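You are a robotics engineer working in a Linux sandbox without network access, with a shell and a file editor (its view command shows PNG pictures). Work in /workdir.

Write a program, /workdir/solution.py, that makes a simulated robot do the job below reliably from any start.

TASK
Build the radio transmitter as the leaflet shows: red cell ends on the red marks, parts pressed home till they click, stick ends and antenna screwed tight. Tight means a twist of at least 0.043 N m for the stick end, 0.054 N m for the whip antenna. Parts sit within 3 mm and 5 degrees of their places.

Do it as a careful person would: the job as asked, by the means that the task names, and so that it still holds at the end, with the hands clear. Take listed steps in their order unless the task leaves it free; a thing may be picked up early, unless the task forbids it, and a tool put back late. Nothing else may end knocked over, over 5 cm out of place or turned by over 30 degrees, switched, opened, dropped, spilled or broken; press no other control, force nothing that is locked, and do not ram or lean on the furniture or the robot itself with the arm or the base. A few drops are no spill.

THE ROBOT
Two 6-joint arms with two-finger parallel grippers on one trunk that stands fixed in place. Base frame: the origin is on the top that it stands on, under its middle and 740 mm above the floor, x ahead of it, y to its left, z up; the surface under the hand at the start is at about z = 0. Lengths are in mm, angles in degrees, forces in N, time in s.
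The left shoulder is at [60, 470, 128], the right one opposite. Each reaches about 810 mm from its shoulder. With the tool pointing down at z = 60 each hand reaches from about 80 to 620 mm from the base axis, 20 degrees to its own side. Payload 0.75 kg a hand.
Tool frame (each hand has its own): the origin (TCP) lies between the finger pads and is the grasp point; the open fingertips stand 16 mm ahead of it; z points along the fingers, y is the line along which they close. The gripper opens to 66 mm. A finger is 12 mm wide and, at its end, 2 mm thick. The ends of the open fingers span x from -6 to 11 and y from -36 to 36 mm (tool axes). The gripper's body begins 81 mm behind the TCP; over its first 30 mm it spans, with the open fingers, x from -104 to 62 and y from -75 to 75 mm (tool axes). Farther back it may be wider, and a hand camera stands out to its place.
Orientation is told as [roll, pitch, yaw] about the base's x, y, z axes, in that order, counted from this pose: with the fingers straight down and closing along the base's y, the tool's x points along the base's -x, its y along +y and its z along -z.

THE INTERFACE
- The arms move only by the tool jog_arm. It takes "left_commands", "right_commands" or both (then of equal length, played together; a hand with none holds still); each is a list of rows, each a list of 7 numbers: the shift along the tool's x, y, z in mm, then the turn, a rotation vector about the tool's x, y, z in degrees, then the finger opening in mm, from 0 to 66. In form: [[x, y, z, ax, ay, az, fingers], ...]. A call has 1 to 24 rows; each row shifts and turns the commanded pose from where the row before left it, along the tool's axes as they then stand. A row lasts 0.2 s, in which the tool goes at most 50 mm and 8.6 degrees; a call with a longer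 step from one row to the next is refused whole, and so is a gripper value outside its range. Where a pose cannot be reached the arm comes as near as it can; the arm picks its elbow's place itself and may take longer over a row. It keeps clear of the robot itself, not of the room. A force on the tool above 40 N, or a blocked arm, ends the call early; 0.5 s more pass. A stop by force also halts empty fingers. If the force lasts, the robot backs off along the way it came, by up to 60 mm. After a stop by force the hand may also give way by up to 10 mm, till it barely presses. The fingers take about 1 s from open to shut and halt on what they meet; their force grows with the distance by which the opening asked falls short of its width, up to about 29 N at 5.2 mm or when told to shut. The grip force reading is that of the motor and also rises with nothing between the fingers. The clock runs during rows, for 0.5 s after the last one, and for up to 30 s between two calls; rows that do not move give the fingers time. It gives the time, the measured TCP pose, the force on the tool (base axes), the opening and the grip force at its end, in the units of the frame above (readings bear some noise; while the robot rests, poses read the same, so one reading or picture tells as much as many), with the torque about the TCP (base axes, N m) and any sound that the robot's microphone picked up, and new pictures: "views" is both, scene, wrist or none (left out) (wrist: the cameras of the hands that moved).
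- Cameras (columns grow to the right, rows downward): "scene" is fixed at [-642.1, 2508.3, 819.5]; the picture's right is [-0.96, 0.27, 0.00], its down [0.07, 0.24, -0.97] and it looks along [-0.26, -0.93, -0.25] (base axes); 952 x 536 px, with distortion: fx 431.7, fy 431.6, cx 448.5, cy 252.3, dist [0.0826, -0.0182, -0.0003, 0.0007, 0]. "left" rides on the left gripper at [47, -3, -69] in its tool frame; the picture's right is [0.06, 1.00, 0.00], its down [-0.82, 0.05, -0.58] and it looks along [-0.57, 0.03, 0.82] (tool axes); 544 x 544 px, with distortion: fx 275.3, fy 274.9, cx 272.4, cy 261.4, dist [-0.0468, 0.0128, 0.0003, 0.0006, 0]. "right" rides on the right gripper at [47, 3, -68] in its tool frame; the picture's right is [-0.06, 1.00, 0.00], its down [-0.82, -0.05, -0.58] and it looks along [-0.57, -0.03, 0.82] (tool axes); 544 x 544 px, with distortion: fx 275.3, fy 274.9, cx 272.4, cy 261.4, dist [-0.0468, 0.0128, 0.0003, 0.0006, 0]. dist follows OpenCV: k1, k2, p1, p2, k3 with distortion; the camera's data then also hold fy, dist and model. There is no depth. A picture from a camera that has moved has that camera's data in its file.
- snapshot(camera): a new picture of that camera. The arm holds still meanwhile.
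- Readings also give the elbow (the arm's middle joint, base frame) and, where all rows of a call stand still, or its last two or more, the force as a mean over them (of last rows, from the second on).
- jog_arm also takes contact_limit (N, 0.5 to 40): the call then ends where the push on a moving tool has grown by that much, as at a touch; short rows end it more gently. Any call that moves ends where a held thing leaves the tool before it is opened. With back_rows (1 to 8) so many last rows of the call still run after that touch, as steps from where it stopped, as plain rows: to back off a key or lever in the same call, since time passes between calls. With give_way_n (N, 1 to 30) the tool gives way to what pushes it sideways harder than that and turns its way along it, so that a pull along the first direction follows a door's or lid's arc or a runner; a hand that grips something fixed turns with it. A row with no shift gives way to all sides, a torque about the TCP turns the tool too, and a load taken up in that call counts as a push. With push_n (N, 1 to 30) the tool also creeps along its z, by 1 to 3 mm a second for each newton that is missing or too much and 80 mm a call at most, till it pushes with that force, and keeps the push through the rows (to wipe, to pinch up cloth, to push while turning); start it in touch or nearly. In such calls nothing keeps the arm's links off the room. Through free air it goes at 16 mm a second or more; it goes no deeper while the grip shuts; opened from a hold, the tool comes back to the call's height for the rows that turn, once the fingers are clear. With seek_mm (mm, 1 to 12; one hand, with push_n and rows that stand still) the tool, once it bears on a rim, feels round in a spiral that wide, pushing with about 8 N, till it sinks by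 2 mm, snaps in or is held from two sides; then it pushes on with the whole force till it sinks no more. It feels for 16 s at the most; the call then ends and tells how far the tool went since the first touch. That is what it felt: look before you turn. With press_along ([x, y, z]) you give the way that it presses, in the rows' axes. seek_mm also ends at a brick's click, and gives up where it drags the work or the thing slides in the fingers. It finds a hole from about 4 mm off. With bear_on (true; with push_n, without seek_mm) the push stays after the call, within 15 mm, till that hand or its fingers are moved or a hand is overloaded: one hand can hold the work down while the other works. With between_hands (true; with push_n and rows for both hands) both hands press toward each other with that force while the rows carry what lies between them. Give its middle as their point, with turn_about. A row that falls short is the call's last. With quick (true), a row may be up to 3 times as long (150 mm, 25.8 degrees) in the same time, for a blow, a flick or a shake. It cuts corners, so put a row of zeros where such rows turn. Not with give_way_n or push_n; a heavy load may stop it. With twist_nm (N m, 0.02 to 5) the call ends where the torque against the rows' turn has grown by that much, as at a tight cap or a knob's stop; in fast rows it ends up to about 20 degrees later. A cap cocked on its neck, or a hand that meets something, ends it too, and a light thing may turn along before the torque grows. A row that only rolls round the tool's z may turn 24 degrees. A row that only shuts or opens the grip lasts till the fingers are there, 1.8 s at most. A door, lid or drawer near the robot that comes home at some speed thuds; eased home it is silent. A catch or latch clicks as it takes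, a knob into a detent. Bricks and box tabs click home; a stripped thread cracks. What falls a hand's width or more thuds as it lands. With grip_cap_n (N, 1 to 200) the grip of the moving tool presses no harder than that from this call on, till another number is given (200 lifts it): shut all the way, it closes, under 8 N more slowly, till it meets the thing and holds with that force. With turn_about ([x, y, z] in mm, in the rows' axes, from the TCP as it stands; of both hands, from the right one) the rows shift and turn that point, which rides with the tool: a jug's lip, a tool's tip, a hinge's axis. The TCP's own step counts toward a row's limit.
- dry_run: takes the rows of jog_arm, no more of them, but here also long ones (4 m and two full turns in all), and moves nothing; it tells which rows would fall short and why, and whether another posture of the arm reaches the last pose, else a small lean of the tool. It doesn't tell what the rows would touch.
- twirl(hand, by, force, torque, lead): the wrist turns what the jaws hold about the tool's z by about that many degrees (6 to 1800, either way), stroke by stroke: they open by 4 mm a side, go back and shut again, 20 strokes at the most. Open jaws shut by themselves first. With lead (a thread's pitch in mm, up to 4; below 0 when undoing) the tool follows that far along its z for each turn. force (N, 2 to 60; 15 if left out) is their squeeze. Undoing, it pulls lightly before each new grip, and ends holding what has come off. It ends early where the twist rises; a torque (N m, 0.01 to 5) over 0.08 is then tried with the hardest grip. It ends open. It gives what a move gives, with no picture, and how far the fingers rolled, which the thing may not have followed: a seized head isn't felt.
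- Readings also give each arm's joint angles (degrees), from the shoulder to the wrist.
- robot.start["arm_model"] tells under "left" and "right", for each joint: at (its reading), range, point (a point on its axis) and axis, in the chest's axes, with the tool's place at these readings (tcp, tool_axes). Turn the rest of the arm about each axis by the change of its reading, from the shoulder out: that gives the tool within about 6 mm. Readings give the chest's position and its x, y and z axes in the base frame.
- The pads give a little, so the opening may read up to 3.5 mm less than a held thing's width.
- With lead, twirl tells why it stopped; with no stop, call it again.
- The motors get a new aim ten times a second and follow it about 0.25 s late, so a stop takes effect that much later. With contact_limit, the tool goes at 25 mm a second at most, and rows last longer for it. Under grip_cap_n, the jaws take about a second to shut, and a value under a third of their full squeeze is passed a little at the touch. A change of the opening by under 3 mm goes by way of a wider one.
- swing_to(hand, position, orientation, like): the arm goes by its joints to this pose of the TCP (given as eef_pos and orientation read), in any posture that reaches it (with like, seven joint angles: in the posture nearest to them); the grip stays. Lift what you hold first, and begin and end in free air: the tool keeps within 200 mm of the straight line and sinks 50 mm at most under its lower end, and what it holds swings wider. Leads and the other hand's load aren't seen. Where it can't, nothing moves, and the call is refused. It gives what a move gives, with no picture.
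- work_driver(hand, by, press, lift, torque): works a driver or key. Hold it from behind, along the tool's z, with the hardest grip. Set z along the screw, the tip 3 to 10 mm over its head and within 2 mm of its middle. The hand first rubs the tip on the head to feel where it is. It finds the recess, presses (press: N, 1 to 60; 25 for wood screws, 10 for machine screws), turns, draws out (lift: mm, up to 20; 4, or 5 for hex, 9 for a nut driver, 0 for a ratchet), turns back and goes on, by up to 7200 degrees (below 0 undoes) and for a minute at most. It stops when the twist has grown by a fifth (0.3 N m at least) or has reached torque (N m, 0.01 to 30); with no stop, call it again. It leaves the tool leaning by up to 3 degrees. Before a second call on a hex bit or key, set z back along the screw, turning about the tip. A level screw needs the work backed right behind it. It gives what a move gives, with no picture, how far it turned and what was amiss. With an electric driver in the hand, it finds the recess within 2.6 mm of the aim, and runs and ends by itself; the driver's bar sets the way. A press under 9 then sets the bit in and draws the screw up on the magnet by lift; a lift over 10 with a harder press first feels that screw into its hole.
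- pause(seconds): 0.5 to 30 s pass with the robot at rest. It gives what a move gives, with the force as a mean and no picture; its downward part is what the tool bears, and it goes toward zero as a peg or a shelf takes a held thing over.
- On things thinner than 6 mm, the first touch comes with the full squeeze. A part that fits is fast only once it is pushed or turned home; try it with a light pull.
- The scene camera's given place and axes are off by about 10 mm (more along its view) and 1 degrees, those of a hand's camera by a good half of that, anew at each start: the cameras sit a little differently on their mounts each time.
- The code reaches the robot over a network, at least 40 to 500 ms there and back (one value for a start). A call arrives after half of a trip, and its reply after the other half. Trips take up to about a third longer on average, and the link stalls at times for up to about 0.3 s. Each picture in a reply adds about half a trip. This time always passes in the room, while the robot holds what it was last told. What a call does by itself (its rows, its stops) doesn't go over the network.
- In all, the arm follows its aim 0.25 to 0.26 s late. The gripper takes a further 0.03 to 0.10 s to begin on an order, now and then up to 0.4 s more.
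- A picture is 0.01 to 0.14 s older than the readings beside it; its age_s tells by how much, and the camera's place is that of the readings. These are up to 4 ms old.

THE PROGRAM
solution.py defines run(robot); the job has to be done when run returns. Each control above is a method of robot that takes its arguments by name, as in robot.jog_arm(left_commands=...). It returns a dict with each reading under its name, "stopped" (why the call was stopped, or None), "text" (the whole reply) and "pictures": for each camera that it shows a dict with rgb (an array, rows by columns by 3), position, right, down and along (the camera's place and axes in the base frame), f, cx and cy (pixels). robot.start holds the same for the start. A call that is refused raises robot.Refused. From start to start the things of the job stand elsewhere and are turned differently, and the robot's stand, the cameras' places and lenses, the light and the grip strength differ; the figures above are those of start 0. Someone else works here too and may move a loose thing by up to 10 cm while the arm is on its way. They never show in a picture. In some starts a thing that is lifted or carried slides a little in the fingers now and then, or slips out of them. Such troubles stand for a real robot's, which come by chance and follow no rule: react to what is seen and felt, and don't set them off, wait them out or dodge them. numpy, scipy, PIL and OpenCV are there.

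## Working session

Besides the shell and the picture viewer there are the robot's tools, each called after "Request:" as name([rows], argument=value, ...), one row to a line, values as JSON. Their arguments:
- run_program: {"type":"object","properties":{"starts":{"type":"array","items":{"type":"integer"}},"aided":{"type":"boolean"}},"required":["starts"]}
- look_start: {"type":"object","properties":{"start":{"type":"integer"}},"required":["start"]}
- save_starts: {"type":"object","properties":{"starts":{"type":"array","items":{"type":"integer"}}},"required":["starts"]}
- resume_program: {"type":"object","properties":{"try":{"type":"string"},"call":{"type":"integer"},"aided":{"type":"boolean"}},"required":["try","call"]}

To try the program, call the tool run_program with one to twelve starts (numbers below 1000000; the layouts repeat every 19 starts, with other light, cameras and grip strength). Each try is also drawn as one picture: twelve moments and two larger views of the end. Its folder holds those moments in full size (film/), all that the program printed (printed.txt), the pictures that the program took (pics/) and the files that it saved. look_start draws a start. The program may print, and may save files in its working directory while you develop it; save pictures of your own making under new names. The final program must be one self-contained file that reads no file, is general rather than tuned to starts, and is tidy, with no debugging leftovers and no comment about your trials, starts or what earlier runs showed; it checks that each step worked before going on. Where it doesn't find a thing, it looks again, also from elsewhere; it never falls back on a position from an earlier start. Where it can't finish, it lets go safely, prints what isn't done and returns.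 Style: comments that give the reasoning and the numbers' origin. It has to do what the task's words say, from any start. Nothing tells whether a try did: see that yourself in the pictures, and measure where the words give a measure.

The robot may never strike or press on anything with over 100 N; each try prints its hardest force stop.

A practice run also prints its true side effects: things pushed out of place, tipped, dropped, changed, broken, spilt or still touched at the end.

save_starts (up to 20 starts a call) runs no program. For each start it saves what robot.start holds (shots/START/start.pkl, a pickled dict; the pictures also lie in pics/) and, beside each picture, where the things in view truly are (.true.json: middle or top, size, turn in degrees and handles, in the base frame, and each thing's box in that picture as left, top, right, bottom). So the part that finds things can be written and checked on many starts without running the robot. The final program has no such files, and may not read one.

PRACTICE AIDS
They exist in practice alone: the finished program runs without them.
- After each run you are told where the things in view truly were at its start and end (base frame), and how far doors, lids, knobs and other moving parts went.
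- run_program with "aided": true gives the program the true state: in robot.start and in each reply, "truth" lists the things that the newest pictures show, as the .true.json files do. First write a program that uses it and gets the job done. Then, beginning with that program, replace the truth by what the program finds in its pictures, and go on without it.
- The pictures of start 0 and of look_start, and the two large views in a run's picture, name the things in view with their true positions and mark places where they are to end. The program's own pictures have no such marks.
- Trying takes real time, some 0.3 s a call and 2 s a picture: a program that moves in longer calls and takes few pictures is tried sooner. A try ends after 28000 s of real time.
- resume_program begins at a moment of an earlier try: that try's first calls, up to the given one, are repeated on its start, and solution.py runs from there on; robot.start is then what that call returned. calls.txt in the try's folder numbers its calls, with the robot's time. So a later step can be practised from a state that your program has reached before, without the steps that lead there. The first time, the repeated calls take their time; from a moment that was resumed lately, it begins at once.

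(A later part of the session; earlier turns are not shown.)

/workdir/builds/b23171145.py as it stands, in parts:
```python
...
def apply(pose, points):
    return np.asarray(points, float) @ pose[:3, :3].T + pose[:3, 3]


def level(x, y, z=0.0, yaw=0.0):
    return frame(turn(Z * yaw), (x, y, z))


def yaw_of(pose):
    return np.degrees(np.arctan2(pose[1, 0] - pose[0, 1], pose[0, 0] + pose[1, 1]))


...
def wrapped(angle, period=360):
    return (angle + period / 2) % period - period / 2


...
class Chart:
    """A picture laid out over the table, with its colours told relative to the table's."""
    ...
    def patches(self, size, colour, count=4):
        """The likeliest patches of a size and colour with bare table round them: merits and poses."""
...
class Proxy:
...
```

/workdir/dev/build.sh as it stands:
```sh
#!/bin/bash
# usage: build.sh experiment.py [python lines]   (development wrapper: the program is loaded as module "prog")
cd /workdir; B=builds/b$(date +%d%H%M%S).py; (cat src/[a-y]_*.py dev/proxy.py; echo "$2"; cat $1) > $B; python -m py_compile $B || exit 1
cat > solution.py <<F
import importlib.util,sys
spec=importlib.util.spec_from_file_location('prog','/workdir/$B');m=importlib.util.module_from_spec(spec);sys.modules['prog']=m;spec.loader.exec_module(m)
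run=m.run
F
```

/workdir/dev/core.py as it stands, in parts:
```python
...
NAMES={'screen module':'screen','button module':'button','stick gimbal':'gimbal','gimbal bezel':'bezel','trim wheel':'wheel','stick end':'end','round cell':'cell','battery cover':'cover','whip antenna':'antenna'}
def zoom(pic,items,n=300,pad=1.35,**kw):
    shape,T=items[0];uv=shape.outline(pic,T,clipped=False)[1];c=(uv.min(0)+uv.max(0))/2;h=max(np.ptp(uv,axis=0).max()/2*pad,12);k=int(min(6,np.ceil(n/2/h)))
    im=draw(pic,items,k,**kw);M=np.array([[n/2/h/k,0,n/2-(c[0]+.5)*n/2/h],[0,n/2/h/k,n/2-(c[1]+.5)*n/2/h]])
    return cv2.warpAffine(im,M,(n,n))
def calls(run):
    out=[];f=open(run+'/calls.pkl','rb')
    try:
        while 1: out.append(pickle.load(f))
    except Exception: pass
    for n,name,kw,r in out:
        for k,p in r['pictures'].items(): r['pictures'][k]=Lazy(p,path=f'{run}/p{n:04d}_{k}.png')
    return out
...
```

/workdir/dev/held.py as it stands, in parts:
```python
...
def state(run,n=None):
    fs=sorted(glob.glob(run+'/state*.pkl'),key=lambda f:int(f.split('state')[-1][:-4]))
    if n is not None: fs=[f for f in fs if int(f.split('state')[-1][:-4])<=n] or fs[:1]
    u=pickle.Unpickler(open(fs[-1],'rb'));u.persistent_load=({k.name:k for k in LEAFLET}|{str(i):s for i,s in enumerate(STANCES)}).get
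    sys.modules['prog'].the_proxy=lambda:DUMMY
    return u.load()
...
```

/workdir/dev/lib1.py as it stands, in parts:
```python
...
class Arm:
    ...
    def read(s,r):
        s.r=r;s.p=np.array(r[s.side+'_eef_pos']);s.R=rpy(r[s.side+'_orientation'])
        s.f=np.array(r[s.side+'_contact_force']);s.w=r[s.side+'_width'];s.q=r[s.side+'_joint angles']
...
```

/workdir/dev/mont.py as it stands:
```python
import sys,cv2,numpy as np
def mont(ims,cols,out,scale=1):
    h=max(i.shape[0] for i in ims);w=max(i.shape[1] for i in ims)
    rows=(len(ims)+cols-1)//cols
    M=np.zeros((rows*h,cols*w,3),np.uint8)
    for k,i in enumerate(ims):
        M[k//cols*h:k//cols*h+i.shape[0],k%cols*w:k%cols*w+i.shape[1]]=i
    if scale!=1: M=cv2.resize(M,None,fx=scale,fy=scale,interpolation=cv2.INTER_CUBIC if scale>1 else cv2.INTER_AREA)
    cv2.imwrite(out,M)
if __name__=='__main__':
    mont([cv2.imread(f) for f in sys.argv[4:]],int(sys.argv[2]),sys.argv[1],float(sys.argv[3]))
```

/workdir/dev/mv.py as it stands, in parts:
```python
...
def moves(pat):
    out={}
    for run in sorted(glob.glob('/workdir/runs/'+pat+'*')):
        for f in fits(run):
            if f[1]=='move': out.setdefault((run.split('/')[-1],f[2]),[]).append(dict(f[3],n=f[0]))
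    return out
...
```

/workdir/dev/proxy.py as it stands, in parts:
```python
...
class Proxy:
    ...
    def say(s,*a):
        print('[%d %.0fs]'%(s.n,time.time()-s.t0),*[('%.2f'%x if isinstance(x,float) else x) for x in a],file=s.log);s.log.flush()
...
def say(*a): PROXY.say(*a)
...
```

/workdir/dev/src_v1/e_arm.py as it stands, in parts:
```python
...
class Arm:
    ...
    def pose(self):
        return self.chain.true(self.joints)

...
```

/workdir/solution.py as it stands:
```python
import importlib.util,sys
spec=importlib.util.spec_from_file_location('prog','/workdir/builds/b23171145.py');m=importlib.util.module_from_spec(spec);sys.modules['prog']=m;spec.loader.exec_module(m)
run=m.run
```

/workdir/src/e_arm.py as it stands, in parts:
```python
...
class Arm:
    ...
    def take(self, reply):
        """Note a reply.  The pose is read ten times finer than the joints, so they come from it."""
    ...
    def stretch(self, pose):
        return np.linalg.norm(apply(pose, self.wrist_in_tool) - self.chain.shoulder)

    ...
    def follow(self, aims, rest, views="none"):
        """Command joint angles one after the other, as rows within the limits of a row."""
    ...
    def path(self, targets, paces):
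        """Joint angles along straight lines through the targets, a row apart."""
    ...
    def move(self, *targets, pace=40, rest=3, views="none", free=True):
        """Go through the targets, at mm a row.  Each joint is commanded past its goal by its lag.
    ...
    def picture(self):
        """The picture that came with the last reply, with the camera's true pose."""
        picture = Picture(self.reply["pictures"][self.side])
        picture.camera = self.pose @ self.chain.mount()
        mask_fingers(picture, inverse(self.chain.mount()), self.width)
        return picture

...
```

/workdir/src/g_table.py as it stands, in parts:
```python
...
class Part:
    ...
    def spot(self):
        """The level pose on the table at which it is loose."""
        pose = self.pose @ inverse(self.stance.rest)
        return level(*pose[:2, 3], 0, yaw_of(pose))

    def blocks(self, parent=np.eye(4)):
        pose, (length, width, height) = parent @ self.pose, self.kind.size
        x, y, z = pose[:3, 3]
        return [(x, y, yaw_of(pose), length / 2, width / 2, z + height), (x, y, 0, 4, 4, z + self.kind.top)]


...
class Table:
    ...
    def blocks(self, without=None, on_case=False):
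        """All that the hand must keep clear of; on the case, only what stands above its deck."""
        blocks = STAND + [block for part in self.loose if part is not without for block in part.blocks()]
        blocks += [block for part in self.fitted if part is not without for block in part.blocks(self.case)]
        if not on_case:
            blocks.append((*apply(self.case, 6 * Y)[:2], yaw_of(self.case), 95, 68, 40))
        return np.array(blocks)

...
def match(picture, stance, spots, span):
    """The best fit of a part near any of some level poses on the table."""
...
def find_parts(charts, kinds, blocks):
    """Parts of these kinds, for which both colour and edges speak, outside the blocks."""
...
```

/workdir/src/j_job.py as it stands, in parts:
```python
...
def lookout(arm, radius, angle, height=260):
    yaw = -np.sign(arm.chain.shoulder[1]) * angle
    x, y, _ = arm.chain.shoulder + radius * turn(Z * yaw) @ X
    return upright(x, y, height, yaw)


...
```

```bash
cd /workdir; grep -n -B14 -A3 "TROUBLE" runs/022_start43/log.txt | cut -c1-220 | head -40; cat dev/see.py | head -60; cat dev/see2.py; cat dev/held.py
```

```text
136-[164 756s]    * jog_arm None ['heard: snap']
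137-[164 756s]    lower to 28.50 [ 0.6   0.12 30.17  0.02 -0.17 -0.12] F [ 0.6 -1.8  3.8]
138-[165 760s]    held 0.81 24.85 change [ 0.34  0.18 -0.3   0.1  -0.11 -0.01] vs ideal [-0.28 -0.32  1.7   0.49 -0.93  0.01] w 16.00
139-[165 760s]    case 0.84 213.44 [ 0.02 -0.07  0.17  0.14 -0.15  0.05]
140-[165 760s]   seen offset [ 1.04  0.21 29.77  0.13 -0.22 -0.17]
141-[165 760s]   ENTERED wheel 0 29.82
142-[168 770s]    case 0.93 261.31 [ 0.31 -0.05 -0.02 -0.   -0.13  0.01]
143-[168 770s]   LEFT AT wheel 1.00 44.82 [-0.09 -0.21 30.86  0.26 -0.31 -0.  ]
144-[168 770s]   DONE wheel True snap
145-[168 770s] STATE saved
146-[168 772s] PLAN cell [144.4  -43.14] right 180 0 0.03  [ 40. -42.] 0.00
147-[169 777s]    part 0.82 82.80 [-0.72 -0.13 -0.1   0.    0.   -0.44]
148-[172 782s]    down [0.4  0.84 0.13]
149-[174 787s]    * jog_arm stopped in row 7 (right hand): the held thing left the tool; the commanded pose is now the measured one ['stopped in row 7 (right hand): the held thing left the tool; the commanded pose is now
150:[174 787s] TROUBLE the right arm was stopped: stopped in row 7 (right hand): the held thing left the tool; the commanded pose is now the measured one
151-[177 796s]    find case 0.92 324.64
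152-[192 865s] SURVEY 10 10 cover 458,69,87 0.99; bezel 204,329,58 0.48; bezel 200,223,46 0.41; gimbal 382,214,58 0.93; gimbal 170,83,21 0.92; cell 93,158,-165 0.83; cell 238,-205,46 0.82; antenna 498,-190,0 0.83; stick 
153-[192 865s] STATE saved
--
203-[239 1088s]    case 0.78 182.73 [ 0.   -0.06  0.25  0.03 -0.04  0.15]
204-[239 1088s]   seen offset [ 0.18  0.34 25.77  0.37 -0.15 -0.23]
205-[239 1088s]   ENTERED cell 0 25.91
206-[240 1095s]    press 10 [290.97  95.13  26.9 ] F [ 1.1 -2.3  6.6] 
207-[241 1099s]    press 18 [289.92  95.28  24.07] F [ 3.4 -4.9  6.2] 
208-[242 1103s]    * jog_arm None ['heard: snap']
209-[242 1103s]    press 25 [289.96  95.78  21.66] F [ 5.6 -6.8 19.5] snap
210-[245 1115s]    case 0.78 313.84 [ 0.27 -0.68  0.18  0.02 -0.05  0.17]
211-[245 1115s]   LEFT AT cell 0.47 40.91 [ 0.26 -0.17 20.27  0.05 -0.17 -0.43]
212-[245 1115s]   DONE cell True snap
213-[245 1115s] STATE saved
214-[245 1115s] PLAN cover [458.5   69.15] left 180 0 0.31  [  0. -42.] 180.00
215-[246 1120s]    part 0.47 76.94 [-0.49 -2.45  0.    0.01  0.    0.57]
216-[247 1124s]    part 0.45 67.32 [ 2.99 -2.35 -0.02  0.02  0.    0.51]
217:[247 1124s] TROUBLE the cover is not where it was
218-[248 1129s]    find case 0.86 345.59
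219-[263 1196s] SURVEY 6 8 bezel 200,223,46 0.42; gimbal 382,214,58 0.93; gimbal 170,83,22 0.92; antenna 498,-190,0 0.82; stick end 208,-76,0 0.92; stick end 440,-103,0 0.91;
220-[279 1269s] SURVEY 6 8 bezel 201,224,46 0.37; gimbal 170,83,22 0.94; gimbal 382,214,58 0.85; antenna 498,-189,0 0.79; stick end 208,-76,0 0.92; stick end 440,-103,0 0.91;
221-[295 1341s] SURVEY 7 8 cover 561,-44,89 0.32; bezel 200,223,46 0.43; gimbal 170,83,22 0.94; gimbal 381,214,58 0.69; antenna 498,-190,0 0.81; stick end 439,-102,0 0.89; stick end 207,-76,0 0.78;
222-[295 1341s] STATE saved
223:[295 1341s] TROUBLE no cover is within reach
from core import *
import types;_m=types.ModuleType('prog');_m.__dict__.update(globals());sys.modules['prog']=_m
KINDS={k.name:k for k in LEAFLET}
def fits(run):
    out=[];f=open(run+'/fits.pkl','rb')
    try:
        while 1: out.append(pickle.load(f))
    except Exception: return out
def show(run,ns,crop=(0,400,0,544),scale=1.1,cols=3,dots=True):
    C={c[0]:c for c in calls(run)};F=fits(run);ims=[]
    for n in ns:
        side=[k for k in C[n][3]['pictures'] if k!='scene'][0];pic=Picture(C[n][3]['pictures'][side]);items=[]
        for m,tag,sd,what,T,mount,w in [f[:7] for f in F if f[0]==n and f[1] in('case','held','pick','left')]:
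            if mount is not None: mask_fingers(pic,inverse(mount),w)
            if tag=='case':
                sh=Shape(2.).add(CASE,np.eye(4))
                for k,P in what: sh.add(KINDS[k].shape,P)
                for _,h in items: sh.add(_,inverse(T)@h,edges=False)
            else: sh=KINDS[what].shape
            items.append((sh,T))
        im=draw(pic,items if dots else [],3,mask=False);im=im[crop[0]*3:crop[1]*3,crop[2]*3:crop[3]*3];im=cv2.resize(im,None,fx=scale/3,fy=scale/3,interpolation=cv2.INTER_AREA);cv2.putText(im,str(n),(5,22),0,.8,(0,0,255),2);ims.append(im)
    mont(ims,cols,'/workdir/tmp/a.png')
if __name__=='__main__':
    import argparse;p=argparse.ArgumentParser();p.add_argument('n',nargs='+',type=int);p.add_argument('-r',default=last());p.add_argument('-c',default='0,400,0,544');p.add_argument('-s',type=float,default=.8);p.add_argument('-k',type=int,default=3);p.add_argument('-p',action='store_true');a=p.parse_args()
    show(a.r if '/' in a.r else glob.glob('/workdir/runs/'+a.r+'*')[0],a.n,tuple(map(int,a.c.split(','))),a.s,a.k,not a.p)
# python see2.py run start:n start:n ... -> tmp/a.png
from see import *
import argparse,os
p=argparse.ArgumentParser();p.add_argument('run');p.add_argument('n',nargs='+');p.add_argument('-c',default='0,400,0,544');p.add_argument('-s',type=float,default=.72);p.add_argument('-k',type=int,default=4);p.add_argument('-p',action='store_true');a=p.parse_args()
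if os.path.exists('/workdir/tmp/a.png'): os.remove('/workdir/tmp/a.png')
import see;ims=[];real=see.mont
def grab(i,c,f): ims.extend(i)
see.mont=grab
for t in a.n:
    s,ns=t.split(':');run=f'/workdir/runs/{a.run}_start{s}';have=sorted(int(f.split('/p')[-1][:4]) for f in glob.glob(run+'/p[0-9]*.png'))
    k=len(ims);show(run,[min(have,key=lambda h:abs(h-int(n))) for n in ns.split(',')],tuple(map(int,a.c.split(','))),a.s,a.k,not a.p)
    for im in ims[k:]: cv2.putText(im,'s'+s,(70,22),0,.8,(0,0,255),2)
real(ims,a.k,'/workdir/tmp/a.png')
# offline replay of the held-part measurements against the truth
from see import *
import os
TN={v:k for k,v in NAMES.items()};TN['stick end']='stick end'
def state(run,n=None):
    fs=sorted(glob.glob(run+'/state*.pkl'),key=lambda f:int(f.split('state')[-1][:-4]))
    if n is not None: fs=[f for f in fs if int(f.split('state')[-1][:-4])<=n] or fs[:1]
    u=pickle.Unpickler(open(fs[-1],'rb'));u.persistent_load=({k.name:k for k in LEAFLET}|{str(i):s for i,s in enumerate(STANCES)}).get
    sys.modules['prog'].the_proxy=lambda:DUMMY
    return u.load()
class DUMMY: Refused=KeyError
import core
def say(*a): pass
def keep(*a): pass
core.say=say;core.keep=keep
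def seqs(run):
    C={c[0]:c for c in calls(run)};F=fits(run);job=state(run,0);arms={a.side:a for a in job.arms};out=[];cur=None
    for f in F:
        if f[1]=='pick': cur=None
        if f[1]=='held':
            if cur is None: cur=[];out.append(cur)
            case=[g for g in F if g[0]==f[0] and g[1]=='case']
            cur.append(dict(n=f[0],side=f[2],kind=KINDS[f[3]],fit=f[4],reply=C[f[0]][3],case=case[0] if case else None,arm=arms[f[2]]))
    return out
def versus(d,T):
    """T: part in camera frame. returns own tilt, true tilt, error relative to the case (x,y,z)"""
    arm=d['arm'];cam=arm.pose@arm.chain.mount();W=cam@T;k=d['kind'];tr=d['reply']['truth']
    mid=apply(W,Z*k.top/2);c=[t for t in tr if t['name']==TN[k.name]]
    if not c: return lean_of(W),np.nan,np.full(3,np.nan)
    t=min(c,key=lambda t:np.linalg.norm(t['centre']-mid));ct=[t for t in tr if 'case' in t['name']]
    if d['case'] is None or not ct: return lean_of(W),t['tilt'],np.full(3,np.nan)
    P=level(*ct[0]['centre'][:2],0,ct[0]['yaw'])@level(0,-6)
    return lean_of(W),t['tilt'],apply(inverse(d['case'][4])@T,Z*k.top/2)-apply(inverse(P),t['centre'])
if __name__=='__main__':
  for run in sorted(glob.glob('/workdir/runs/'+sys.argv[1]+'*')):
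    for s in seqs(run):
        o=[]
        for d in s:
            d['arm'].take(d['reply']);a,b,e=versus(d,d['fit']);o.append((d['n'],a,b,e))
        if max(abs(a-b) for _,a,b,_ in o)>2.5 or max(b for _,a,b,_ in o)>3.5: print(run[-2:],s[0]['kind'].name,s[0]['n'],' '.join('%.0f/%s'%(a,b) for _,a,b,_ in o))
```

```bash
cd /workdir/dev; python see2.py 022 43:169,174,177,178,179,180 -c 0,544,0,544 -s 0.6 -k 3 -p; python - <<'E'
from see import *
C={c[0]:c for c in calls('/workdir/runs/022_start43')}
for n in range(172,178):
    r=C[n][3]; print(n,C[n][1],r['clock'],r['right_eef_pos'],r['right_width'],r.get('heard'),[(t['centre'],t['tilt']) for t in r.get('truth') or [] if 'cell' in t['name'] or 'batt' in t['name']])
E
```

```text
172 jog_arm 505.2 [145.9, -50.9, 17.8] 27.0 None [([231.0, -207.0, 9.0], 0), ([137.0, -42.0, 9.0], 0), ([450.0, 70.0, 11.0], 0), ([295.0, 545.0, 28.0], 0)]
173 jog_arm 506.4 [146.0, -50.9, 17.5] 16.4 None [([231.0, -207.0, 9.0], 0), ([137.0, -42.0, 9.0], 0), ([450.0, 70.0, 11.0], 0), ([295.0, 545.0, 28.0], 0)]
174 jog_arm 509.1 [146.0, -50.9, 57.7] 0.0 None [([231.0, -207.0, 9.0], 0), ([102.0, 97.0, 9.0], 147), ([450.0, 70.0, 11.0], 0), ([295.0, 545.0, 28.0], 0), ([290.0, -280.0, 11.0], 0)]
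175 swing_to 510.4 [146.3, -50.7, 57.8] 0.0 None [([231.0, -207.0, 9.0], 0), ([87.0, 158.0, 9.0], 111), ([450.0, 70.0, 11.0], 0), ([295.0, 545.0, 28.0], 0), ([290.0, -280.0, 11.0], 0)]
176 jog_arm 513.7 [261.5, -374.9, 201.5] 0.0 None [([231.0, -207.0, 9.0], 0), ([86.0, 160.0, 9.0], 96), ([450.0, 70.0, 11.0], 0), ([290.0, -280.0, 11.0], 0), ([295.0, 545.0, 28.0], 0)]
177 jog_arm 517.4 [261.8, -374.7, 202.8] 0.0 None [([231.0, -207.0, 9.0], 0), ([86.0, 160.0, 9.0], 96), ([450.0, 70.0, 11.0], 0)]
```

View /workdir/tmp/a.png

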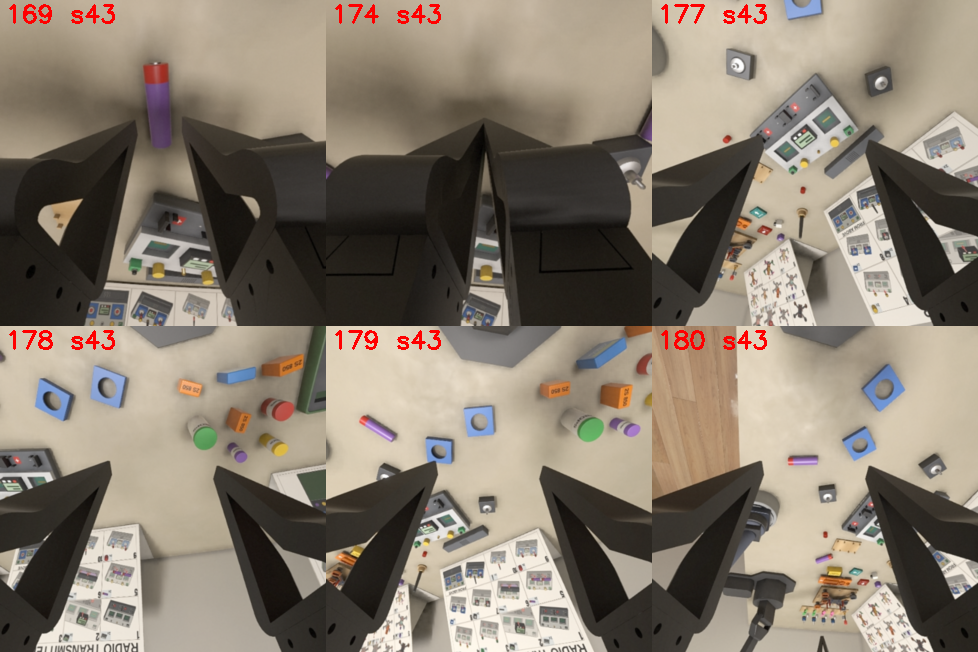

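```bash
cd /workdir/dev; cat core.py; cat > sv2.py <<'E'
# offline replay of the first survey of a full run:  python sv2.py 022 43 44
from held import *
def load(run):
    job=state(run,0);C={c[0]:c for c in calls(run)};A={a.side:a for a in job.arms};log=open(run+'/log.txt').read().split('\n')
    n1=int([l for l in log if 'SURVEY' in l][0][1:].split()[0]);n0=int([l for l in log if ' sight ' in l][-1][1:].split()[0]);P=[]
    for n in range(n0+1,n1+1):
        for side in C[n][3]['pictures']:
            a=A[side];a.take(C[n][3]);P.append(a.picture())
    T={}
    for n in range(0,n1+1):
        for t in C[n][3].get('truth') or []: T[t['name'],tuple(t['centre'])]=t
    return job,P,list(T.values()),C
LOG=[];core.say=lambda *a:LOG.append(a[1:]);NM=dict(NAMES);NM['stick end']='stick end'
if __name__=='__main__':
  for s in sys.argv[2:]:
    t0=time.time();job,P,T,C=load(f'/workdir/runs/{sys.argv[1]}_start{s}');c=[t for t in T if 'case' in t['name']][0];off=apply(job.table.case,6*Y)[:2]-c['centre'][:2];charts=[Chart(p) for p in P];tb=job.table;tb.loose=[]
    parts=find_parts(charts,[k for k in LEAFLET for _ in k.sites],tb.blocks());o=[]
    for p in parts:
        t=min((t for t in T if NM.get(t['name'])==p.kind.name),key=lambda t:np.hypot(*(p.pose[:2,3]-off-t['centre'][:2])));d=np.hypot(*(p.pose[:2,3]-off-t['centre'][:2]));y=abs(wrapped(yaw_of(p.pose)-t['yaw'],p.kind.symmetry or 1))
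        if d>8 or y>8 or p.score<.6: o.append('%s d%.0f y%.0f s%.2f'%(p.kind.name,d,y,p.score))
    print(s,'%.0fs'%(time.time()-t0),[k.name for k in LEAFLET if sum(p.kind is k for p in parts)<len(k.sites)],o,[(a,float(b),*c.tolist()) for a,b,c in LOG if b>.25]);LOG.clear()
E
python sv2.py 022 43; python - <<'E'
import sys;sys.path.insert(0,'/workdir/dev')
from sv2 import *
job,P,T,C=load('/workdir/runs/022_start43')
print([(t['name'],t['centre']) for t in T if 'bezel' in t['name']])
for i,p in enumerate(P):
    ch=Chart(p);print(i,[(round(m,2),s[:2,3]) for m,s in ch.patches(BEZEL.size,STANDING[BEZEL].colour)])
E
```

```text
import glob,sys
sys.path.insert(0,'/workdir/dev')
for _f in sorted(glob.glob('/workdir/src/[a-y]_*.py')): exec(compile(open(_f).read(),_f,'exec'))
import pickle,time
from mont import mont
np.set_printoptions(precision=2,suppress=True,linewidth=170)
def draw(pic,items,scale=2,gam=.75,mask=True):
    im=(255*(np.clip(pic.colours[...,::-1],0,255)/255)**gam).astype(np.uint8)
    im=cv2.resize(im,None,fx=scale,fy=scale,interpolation=cv2.INTER_CUBIC)
    if mask:
        cs,_=cv2.findContours(cv2.resize(pic.free,None,fx=scale,fy=scale,interpolation=0),cv2.RETR_LIST,cv2.CHAIN_APPROX_SIMPLE);cv2.drawContours(im,cs,-1,(0,160,255),1)
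    for shape,T in items:
        p,uv,n,t,w=shape.outline(pic,T)
        if len(p)==0: continue
        off,st=pic.edges(uv,n,t,2)
        for q,o,s in zip(uv,off,st): cv2.circle(im,tuple((((q+.5)*scale-.5)*16).astype(int).tolist()),14,(0,255,0) if abs(o)<1 and s>.09 else (255,0,255),-1,cv2.LINE_AA,4)
    return im
def fit_dims(keys,views,rounds=(4,3,2,2),verbose=True,sig=3):
    """views: list of dict(pic,make,pose,prior[,expected]); joint GN on D[keys] and the poses (Schur)."""
    D0={k:D[k] for k in keys}
    for v in views: v.setdefault('expected',v['pose'])
    for reach in rounds:
        n=len(keys);H=np.eye(n)/sig**2;b=np.array([D0[k]-D[k] for k in keys])/sig**2;rs=[]
        for v in views:
            pic=v['pic'];shape=v['make']();f=fit_edges(pic,shape,v['pose'],v['prior'],v['expected'],(reach,reach));T=v['pose']=f.pose;v['fit']=f
            eq=edge_equations(pic,shape,T,reach)
            if eq is None: continue
            P,found,nn,J,w,clear=eq;uv=pic.project(apply(T,P));r=((found-uv)*nn).sum(1);t=w*clear/(1+(3.5*r/reach)**2)**2/EDGE_NOISE**2
            eye=inverse(T)[:3,3];allp=lambda s:np.concatenate([s.edges,*s._flanks(eye)])[:,0];A=allp(shape)
            from scipy.spatial import cKDTree
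            idx=cKDTree(A).query(P)[1];K=np.zeros((len(P),n))
            for i,k in enumerate(keys):
                for e in (1e-4,-1e-4):
                    D[k]+=e;B=allp(v['make']());D[k]-=e
                    if len(B)==len(A): K[:,i]=((pic.project(apply(T,B[idx]))-uv)*nn).sum(1)/e;break
            Hjj=J.T@(J*t[:,None])+v['prior'];Hjk=J.T@(K*t[:,None]);S=np.linalg.solve(Hjj,Hjk)
            H+=K.T@(K*t[:,None])-Hjk.T@S;b+=K.T@(t*r)-S.T@(J.T@(t*r)+v['prior']@gap(T,v['expected']));rs+=list(r[clear>.5])
        d=np.linalg.solve(H,b)
        for k,x in zip(keys,d): D[k]+=x
    sd=np.sqrt(np.diag(np.linalg.inv(H)))
    if verbose: print('median miss %.2f'%np.median(np.abs(rs)),'support %.2f'%np.mean([v['fit'].support for v in views]),' '.join('%s=%.2f(%.2f)'%(k,D[k],s) for k,s in zip(keys,sd)))
NAMES={'screen module':'screen','button module':'button','stick gimbal':'gimbal','gimbal bezel':'bezel','trim wheel':'wheel','stick end':'end','round cell':'cell','battery cover':'cover','whip antenna':'antenna'}
def zoom(pic,items,n=300,pad=1.35,**kw):
    shape,T=items[0];uv=shape.outline(pic,T,clipped=False)[1];c=(uv.min(0)+uv.max(0))/2;h=max(np.ptp(uv,axis=0).max()/2*pad,12);k=int(min(6,np.ceil(n/2/h)))
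    im=draw(pic,items,k,**kw);M=np.array([[n/2/h/k,0,n/2-(c[0]+.5)*n/2/h],[0,n/2/h/k,n/2-(c[1]+.5)*n/2/h]])
    return cv2.warpAffine(im,M,(n,n))
def calls(run):
    out=[];f=open(run+'/calls.pkl','rb')
    try:
        while 1: out.append(pickle.load(f))
    except Exception: pass
    for n,name,kw,r in out:
        for k,p in r['pictures'].items(): r['pictures'][k]=Lazy(p,path=f'{run}/p{n:04d}_{k}.png')
    return out
class Lazy(dict):
    def __missing__(s,k):
        if k!='rgb': raise KeyError(k)
        return cv2.imread(s['path'])[...,::-1].copy()
def last(k=1): return sorted(glob.glob('/workdir/runs/*'))[-k]
43 10s ['bezel'] ['bezel d2 y0 s0.45'] []
[('gimbal bezel', [197.0, 330.0, 8.0]), ('gimbal bezel', [194.0, 225.0, 8.0])]
0 [(0.51, array([204., 330.])), (0.44, array([202., 222.])), (0.34, array([220., 548.]))]
1 [(0.5, array([206., 328.])), (0.44, array([202., 224.]))]
2 [(0.51, array([206., 328.])), (0.46, array([202., 222.]))]
3 []
4 []
5 []
6 []
7 []
8 []
9 []
10 [(0.51, array([202., 312.])), (0.39, array([202., 226.]))]
11 []
12 []
13 []
```

```bash
cd /workdir/dev; python - <<'E'
import sys;sys.path.insert(0,'/workdir/dev')
from sv2 import *
job,P,T,C=load('/workdir/runs/022_start43')
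st=STANDING[BEZEL];ims=[]
for xy in ((204,330),(202,222)):
  for i in (0,1,2,10):
    p=P[i];spot=level(*xy);f=match(p,st,[spot@level(0,0,0,y) for y in range(0,90,10)],9);print(xy,i,f.support,f.votes,(p.camera@f.pose)[:3,3],yaw_of(p.camera@f.pose),np.linalg.norm(p.camera[:3,3]-spot[:3,3]));ims.append(zoom(p,[(st.shape,f.pose)],250))
mont(ims,4,'/workdir/tmp/a.png')
E
```

```text
(204, 330) 0 0.8595249633564025 78.62289283207045 [204.58 330.4    0.07] 58.00247838330105 349.7853623118713
(204, 330) 1 0.9979473933381325 74.0094953435957 [204.19 329.47   0.01] 58.08747191938814 344.9003473856577
(204, 330) 2 0.9921064418534745 90.9298103665534 [203.94 328.5    0.07] 58.106760440466466 356.66045865575626
(204, 330) 10 0.8965060017575541 35.887793979177275 [205.4  326.38  -0.03] 58.09428300607478 586.1659011146744
(202, 222) 0 0.890294888117314 79.23227948109037 [201.14 225.27  -0.02] 46.158317642959794 394.66136916364377
(202, 222) 1 0.7435003922092792 49.43388717796009 [200.76 224.4   -0.  ] 46.32611338914883 378.9509702356153
(202, 222) 2 0.974101497297762 65.42888992849399 [200.48 223.12   0.  ] 46.25288598124627 371.24078162921984
(202, 222) 10 0.9627464502613746 44.654026056571524 [201.69 221.55  -0.04] 46.59967899713676 501.83218273815265
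```

View /workdir/tmp/a.png

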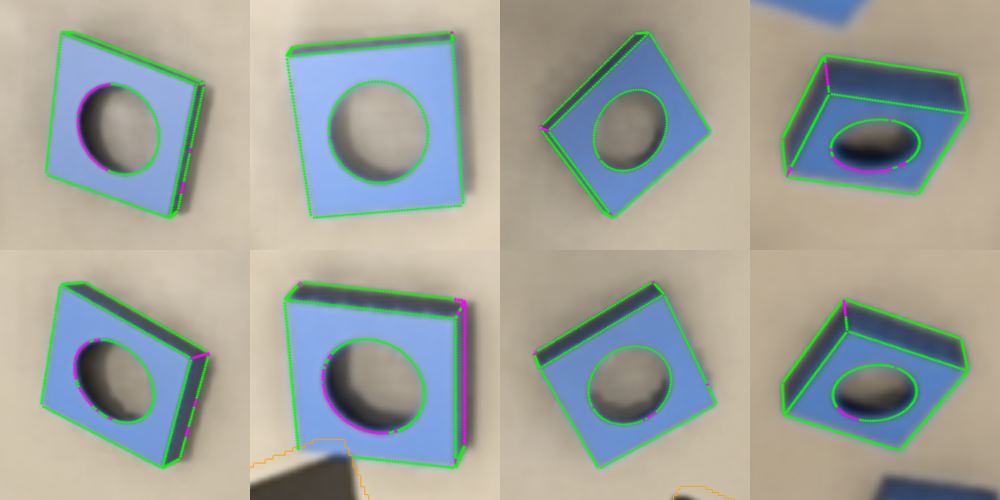

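```bash
cd /workdir/dev; python - <<'E'
import pickle,numpy as np
np.set_printoptions(precision=2,suppress=True,linewidth=190)
M=pickle.load(open('/workdir/tmp/moves.pkl','rb'))
for key,(a,b) in ((('022_start45','left'),(215,232)),(('022_start45','right'),(215,232))):
  for m in M[key]:
    if a<=m['n']<=b:
        print(key[1][0],m['n'],'rows',len(m['aims'])-1,'daim',m['aims'][-1]-m['aims'][0],'dq',m['joints']-m['before'],'lag',m['aims'][-1]-m['joints'],'err',m['joints']-m['goal'],'f' if m['free'] else '')
E
```

```text
r 215 rows 3 daim [ 0.33  1.41  1.28  0.11 -2.69 -0.22] dq [ 0.12  1.33  1.46  0.07 -2.97 -0.33] lag [ 0.15 -0.37 -0.07  0.07  0.02 -0.  ] err [-0.08 -0.05  0.11 -0.02 -0.23 -0.12] f
r 216 rows 1 daim [ 0.06  0.31  0.1   0.1  -0.29  0.  ] dq [ 0.06  0.22  0.27  0.02 -0.49  0.01] lag [ 0.15 -0.28 -0.24  0.14  0.22 -0.01] err [-0.02 -0.1   0.2  -0.08 -0.27  0.01] f
r 218 rows 6 daim [ 0.   -5.34 -3.39 -0.44  6.33  1.06] dq [ 0.06 -3.29 -2.77 -0.46  6.13  0.62] lag [ 0.1  -2.44 -0.95 -0.14  0.46  0.45] err [ 0.06  0.1  -0.    0.02  0.01 -0.22] f
r 219 rows 11 daim [ 27.67  29.24 -51.03  -3.87  21.35  20.46] dq [ 27.73  27.57 -51.43  -3.89  21.71  20.86] lag [ 0.04 -0.77 -0.55 -0.11  0.11  0.04] err [ 0.1   0.23 -0.35 -0.01 -0.14 -0.06] f
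r 220 rows 3 daim [-0.48 -2.81  4.21  0.67 -4.03  0.45] dq [-0.24 -0.77  4.5   0.43 -4.46  0.55] lag [-0.2  -2.81 -0.83  0.12  0.53 -0.06] err [ 0.04 -0.13  0.88  0.01 -0.47  0.37] f
r 221 rows 1 daim [-0.07  2.42 -1.2   0.    0.62 -0.56] dq [-0.14 -0.06 -0.58  0.27  0.49 -0.67] lag [-0.12 -0.33 -1.45 -0.14  0.66  0.05] err [-0.06 -0.31  0.43  0.27 -0.03 -0.2 ] f
r 222 rows 1 daim [ 0.29 -0.04  0.9  -0.2  -0.76  0.38] dq [ 0.2   0.47 -0.17 -0.4   0.03  0.19] lag [-0.04 -0.84 -0.39  0.06 -0.12  0.25] err [ 0.12  0.42 -0.33 -0.18  0.53 -0.1 ] f
r 223 rows 5 daim [-0.29 -0.3   1.28  0.38 -1.41  0.12] dq [-0.24  0.06  0.38  0.45 -0.97  0.23] lag [-0.09 -1.21  0.52 -0.01 -0.56  0.14] err [-0.11  0.49 -1.    0.22  0.6   0.07] 
r 224 rows 2 daim [ 0.2  -2.06  0.66 -0.18 -0.79 -0.26] dq [-0.02 -0.31  0.71  0.05 -0.6  -0.05] lag [ 0.12 -2.96  0.47 -0.24 -0.75 -0.07] err [-0.13  0.06 -0.96  0.24  0.78  0.11] 
r 226 rows 3 daim [ 0.06  3.07 -5.8  -0.27  5.44  0.  ] dq [ 0.16  0.72 -4.48 -0.54  4.37  0.11] lag [ 0.03 -0.61 -0.83  0.04  0.28 -0.19] err [-0.04 -0.11 -0.34 -0.03  0.13  0.11] 
r 227 rows 2 daim [ 0.    0.03  1.68  0.   -1.4   0.  ] dq [ 0.01  0.11  1.27  0.01 -1.39 -0.03] lag [ 0.02 -0.69 -0.43  0.03  0.27 -0.16] err [-0.02 -0.03 -0.06  0.01 -0.24 -0.03] f
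r 228 rows 1 daim [ 0.02 -2.49  0.89  0.   -0.63  0.  ] dq [ 0.04 -0.03  0.31  0.08 -0.16  0.01] lag [-0.   -3.15  0.15 -0.04 -0.19 -0.17] err [ 0.02  0.26 -0.6   0.08  0.39  0.01] f
r 229 rows 4 daim [ 0.    2.22  1.26  0.   -1.24  0.  ] dq [-0.03  0.02  1.24  0.04 -0.95  0.01] lag [ 0.03 -0.95  0.17 -0.08 -0.49 -0.19] err [-0.03  0.14 -0.2   0.04  0.41  0.01] 
r 230 rows 2 daim [-0.01  0.    0.78  0.   -0.9   0.  ] dq [ 0.01  0.34  0.04 -0.04 -0.19  0.01] lag [ 0.01 -1.3   0.92 -0.04 -1.2  -0.19] err [-0.01  0.34 -0.94 -0.04  1.13  0.01] 
r 231 rows 2 daim [ 0.02 -2.01  0.53  0.   -0.63  0.06] dq [-0.01 -0.23  0.85 -0.02 -1.04 -0.03] lag [ 0.04 -3.08  0.6  -0.03 -0.79 -0.1 ] err [-0.04  0.01 -0.62 -0.02  0.72  0.14] 
```

```bash
cd /workdir; cat > dev/x10.py <<'E'
def run(robot):
    robot=Proxy(robot);arm=Arm(robot,'right')
    def go(d,tag,rest=3,rows=1):
        q=arm.joints.copy();a=arm.aim.copy();arm.follow(list(np.linspace(a,a+np.array(d,float),rows+1)[1:]),rest)
        say(tag,'dq',arm.joints-q,'lag',arm.aim-arm.joints)
    e=np.eye(6)
    for rad in (430,555):
        arm.move(lookout(arm,rad,55,70));say('stretch',arm.stretch(arm.pose),arm.joints)
        for j in (1,2,0,4):
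            go(e[j]*4,f'j{j+1}+4',rows=4)
            go(e[j]*0,'hold')
            go(e[5]*3,'j6+3');go(-e[5]*3,'j6-3')
            k=0 if j else 2
            go(e[k]*1,f'j{k+1}+1');go(-e[k]*1,f'j{k+1}-1')
            for i in range(6): go(e[j]*.2,f'  j{j+1}+.2')
            go(e[j]*1,f'  j{j+1}+1 fast');go(e[j]*1,f'  j{j+1}+1 slow',rows=8)
            go(-e[j]*3.5,f'j{j+1}-3.5',rows=4)
            for i in range(4): go(-e[j]*.2,f'  j{j+1}-.2')
            go(-e[j]*1,f'  j{j+1}-1 fast');go(-e[j]*1,f'  j{j+1}-1 slow',rows=8)
E
bash dev/build.sh dev/x10.py
```

```text
(no output)
```

Request:
run_program(starts=[45], aided=true)

```text
start 45: the program ran to its end; ended at 332 s after 171 calls; force stops 0; side effects: none; picture: runs/023_start45/film.png
truly, at the start (base frame, mm): transmitter case middle [272.0, 158.0, 20.0], turned -94.0 degrees; stick gimbal middle [190.0, 400.0, 23.0], turned -123.0 degrees; stick gimbal middle [293.0, 483.0, 23.0], turned -24.0 degrees; screen module middle [422.0, 265.0, 11.0], turned -38.0 degrees; gimbal bezel middle [152.0, 234.0, 8.0], turned 3.0 degrees; stick end middle [369.0, 114.0, 8.0], turned -9.0 degrees; button module middle [349.0, 22.0, 14.0], turned 166.0 degrees; trim wheel middle [438.0, -111.0, 8.0], turned 150.0 degrees; round cell middle [383.0, -105.0, 9.0], turned -102.0 degrees; gimbal bezel middle [437.0, 455.0, 8.0], turned 119.0 degrees; stick end middle [587.0, -161.0, 8.0], turned 95.0 degrees; button module middle [496.0, 53.0, 14.0], turned -41.0 degrees; trim wheel middle [185.0, -110.0, 8.0], turned 19.0 degrees; round cell middle [77.0, 100.0, 9.0], turned -41.0 degrees; battery cover middle [453.0, 134.0, 11.0], turned 91.0 degrees; whip antenna middle [490.0, -90.0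, 48.0], turned -90.0 degrees
truly, at the end (base frame, mm): transmitter case middle [272.0, 158.0, 20.0], turned -94.0 degrees; stick gimbal middle [190.0, 400.0, 23.0], turned -123.0 degrees; stick gimbal middle [293.0, 483.0, 23.0], turned -24.0 degrees; screen module middle [422.0, 265.0, 11.0], turned -38.0 degrees; gimbal bezel middle [152.0, 234.0, 8.0], turned 3.0 degrees; stick end middle [369.0, 114.0, 8.0], turned -9.0 degrees; button module middle [349.0, 22.0, 14.0], turned 166.0 degrees; trim wheel middle [438.0, -111.0, 8.0], turned 150.0 degrees; round cell middle [382.0, -108.0, 9.0], turned -102.0 degrees; gimbal bezel middle [437.0, 455.0, 8.0], turned 119.0 degrees; stick end middle [587.0, -161.0, 8.0], turned 95.0 degrees; button module middle [496.0, 53.0, 14.0], turned -41.0 degrees; trim wheel middle [185.0, -110.0, 8.0], turned 19.0 degrees; round cell middle [77.0, 100.0, 9.0], turned -41.0 degrees; battery cover middle [453.0, 134.0, 11.0], turned 91.0 degrees; whip antenna middle [490.0, -90.0, 48.0], turned -90.0 degrees
```

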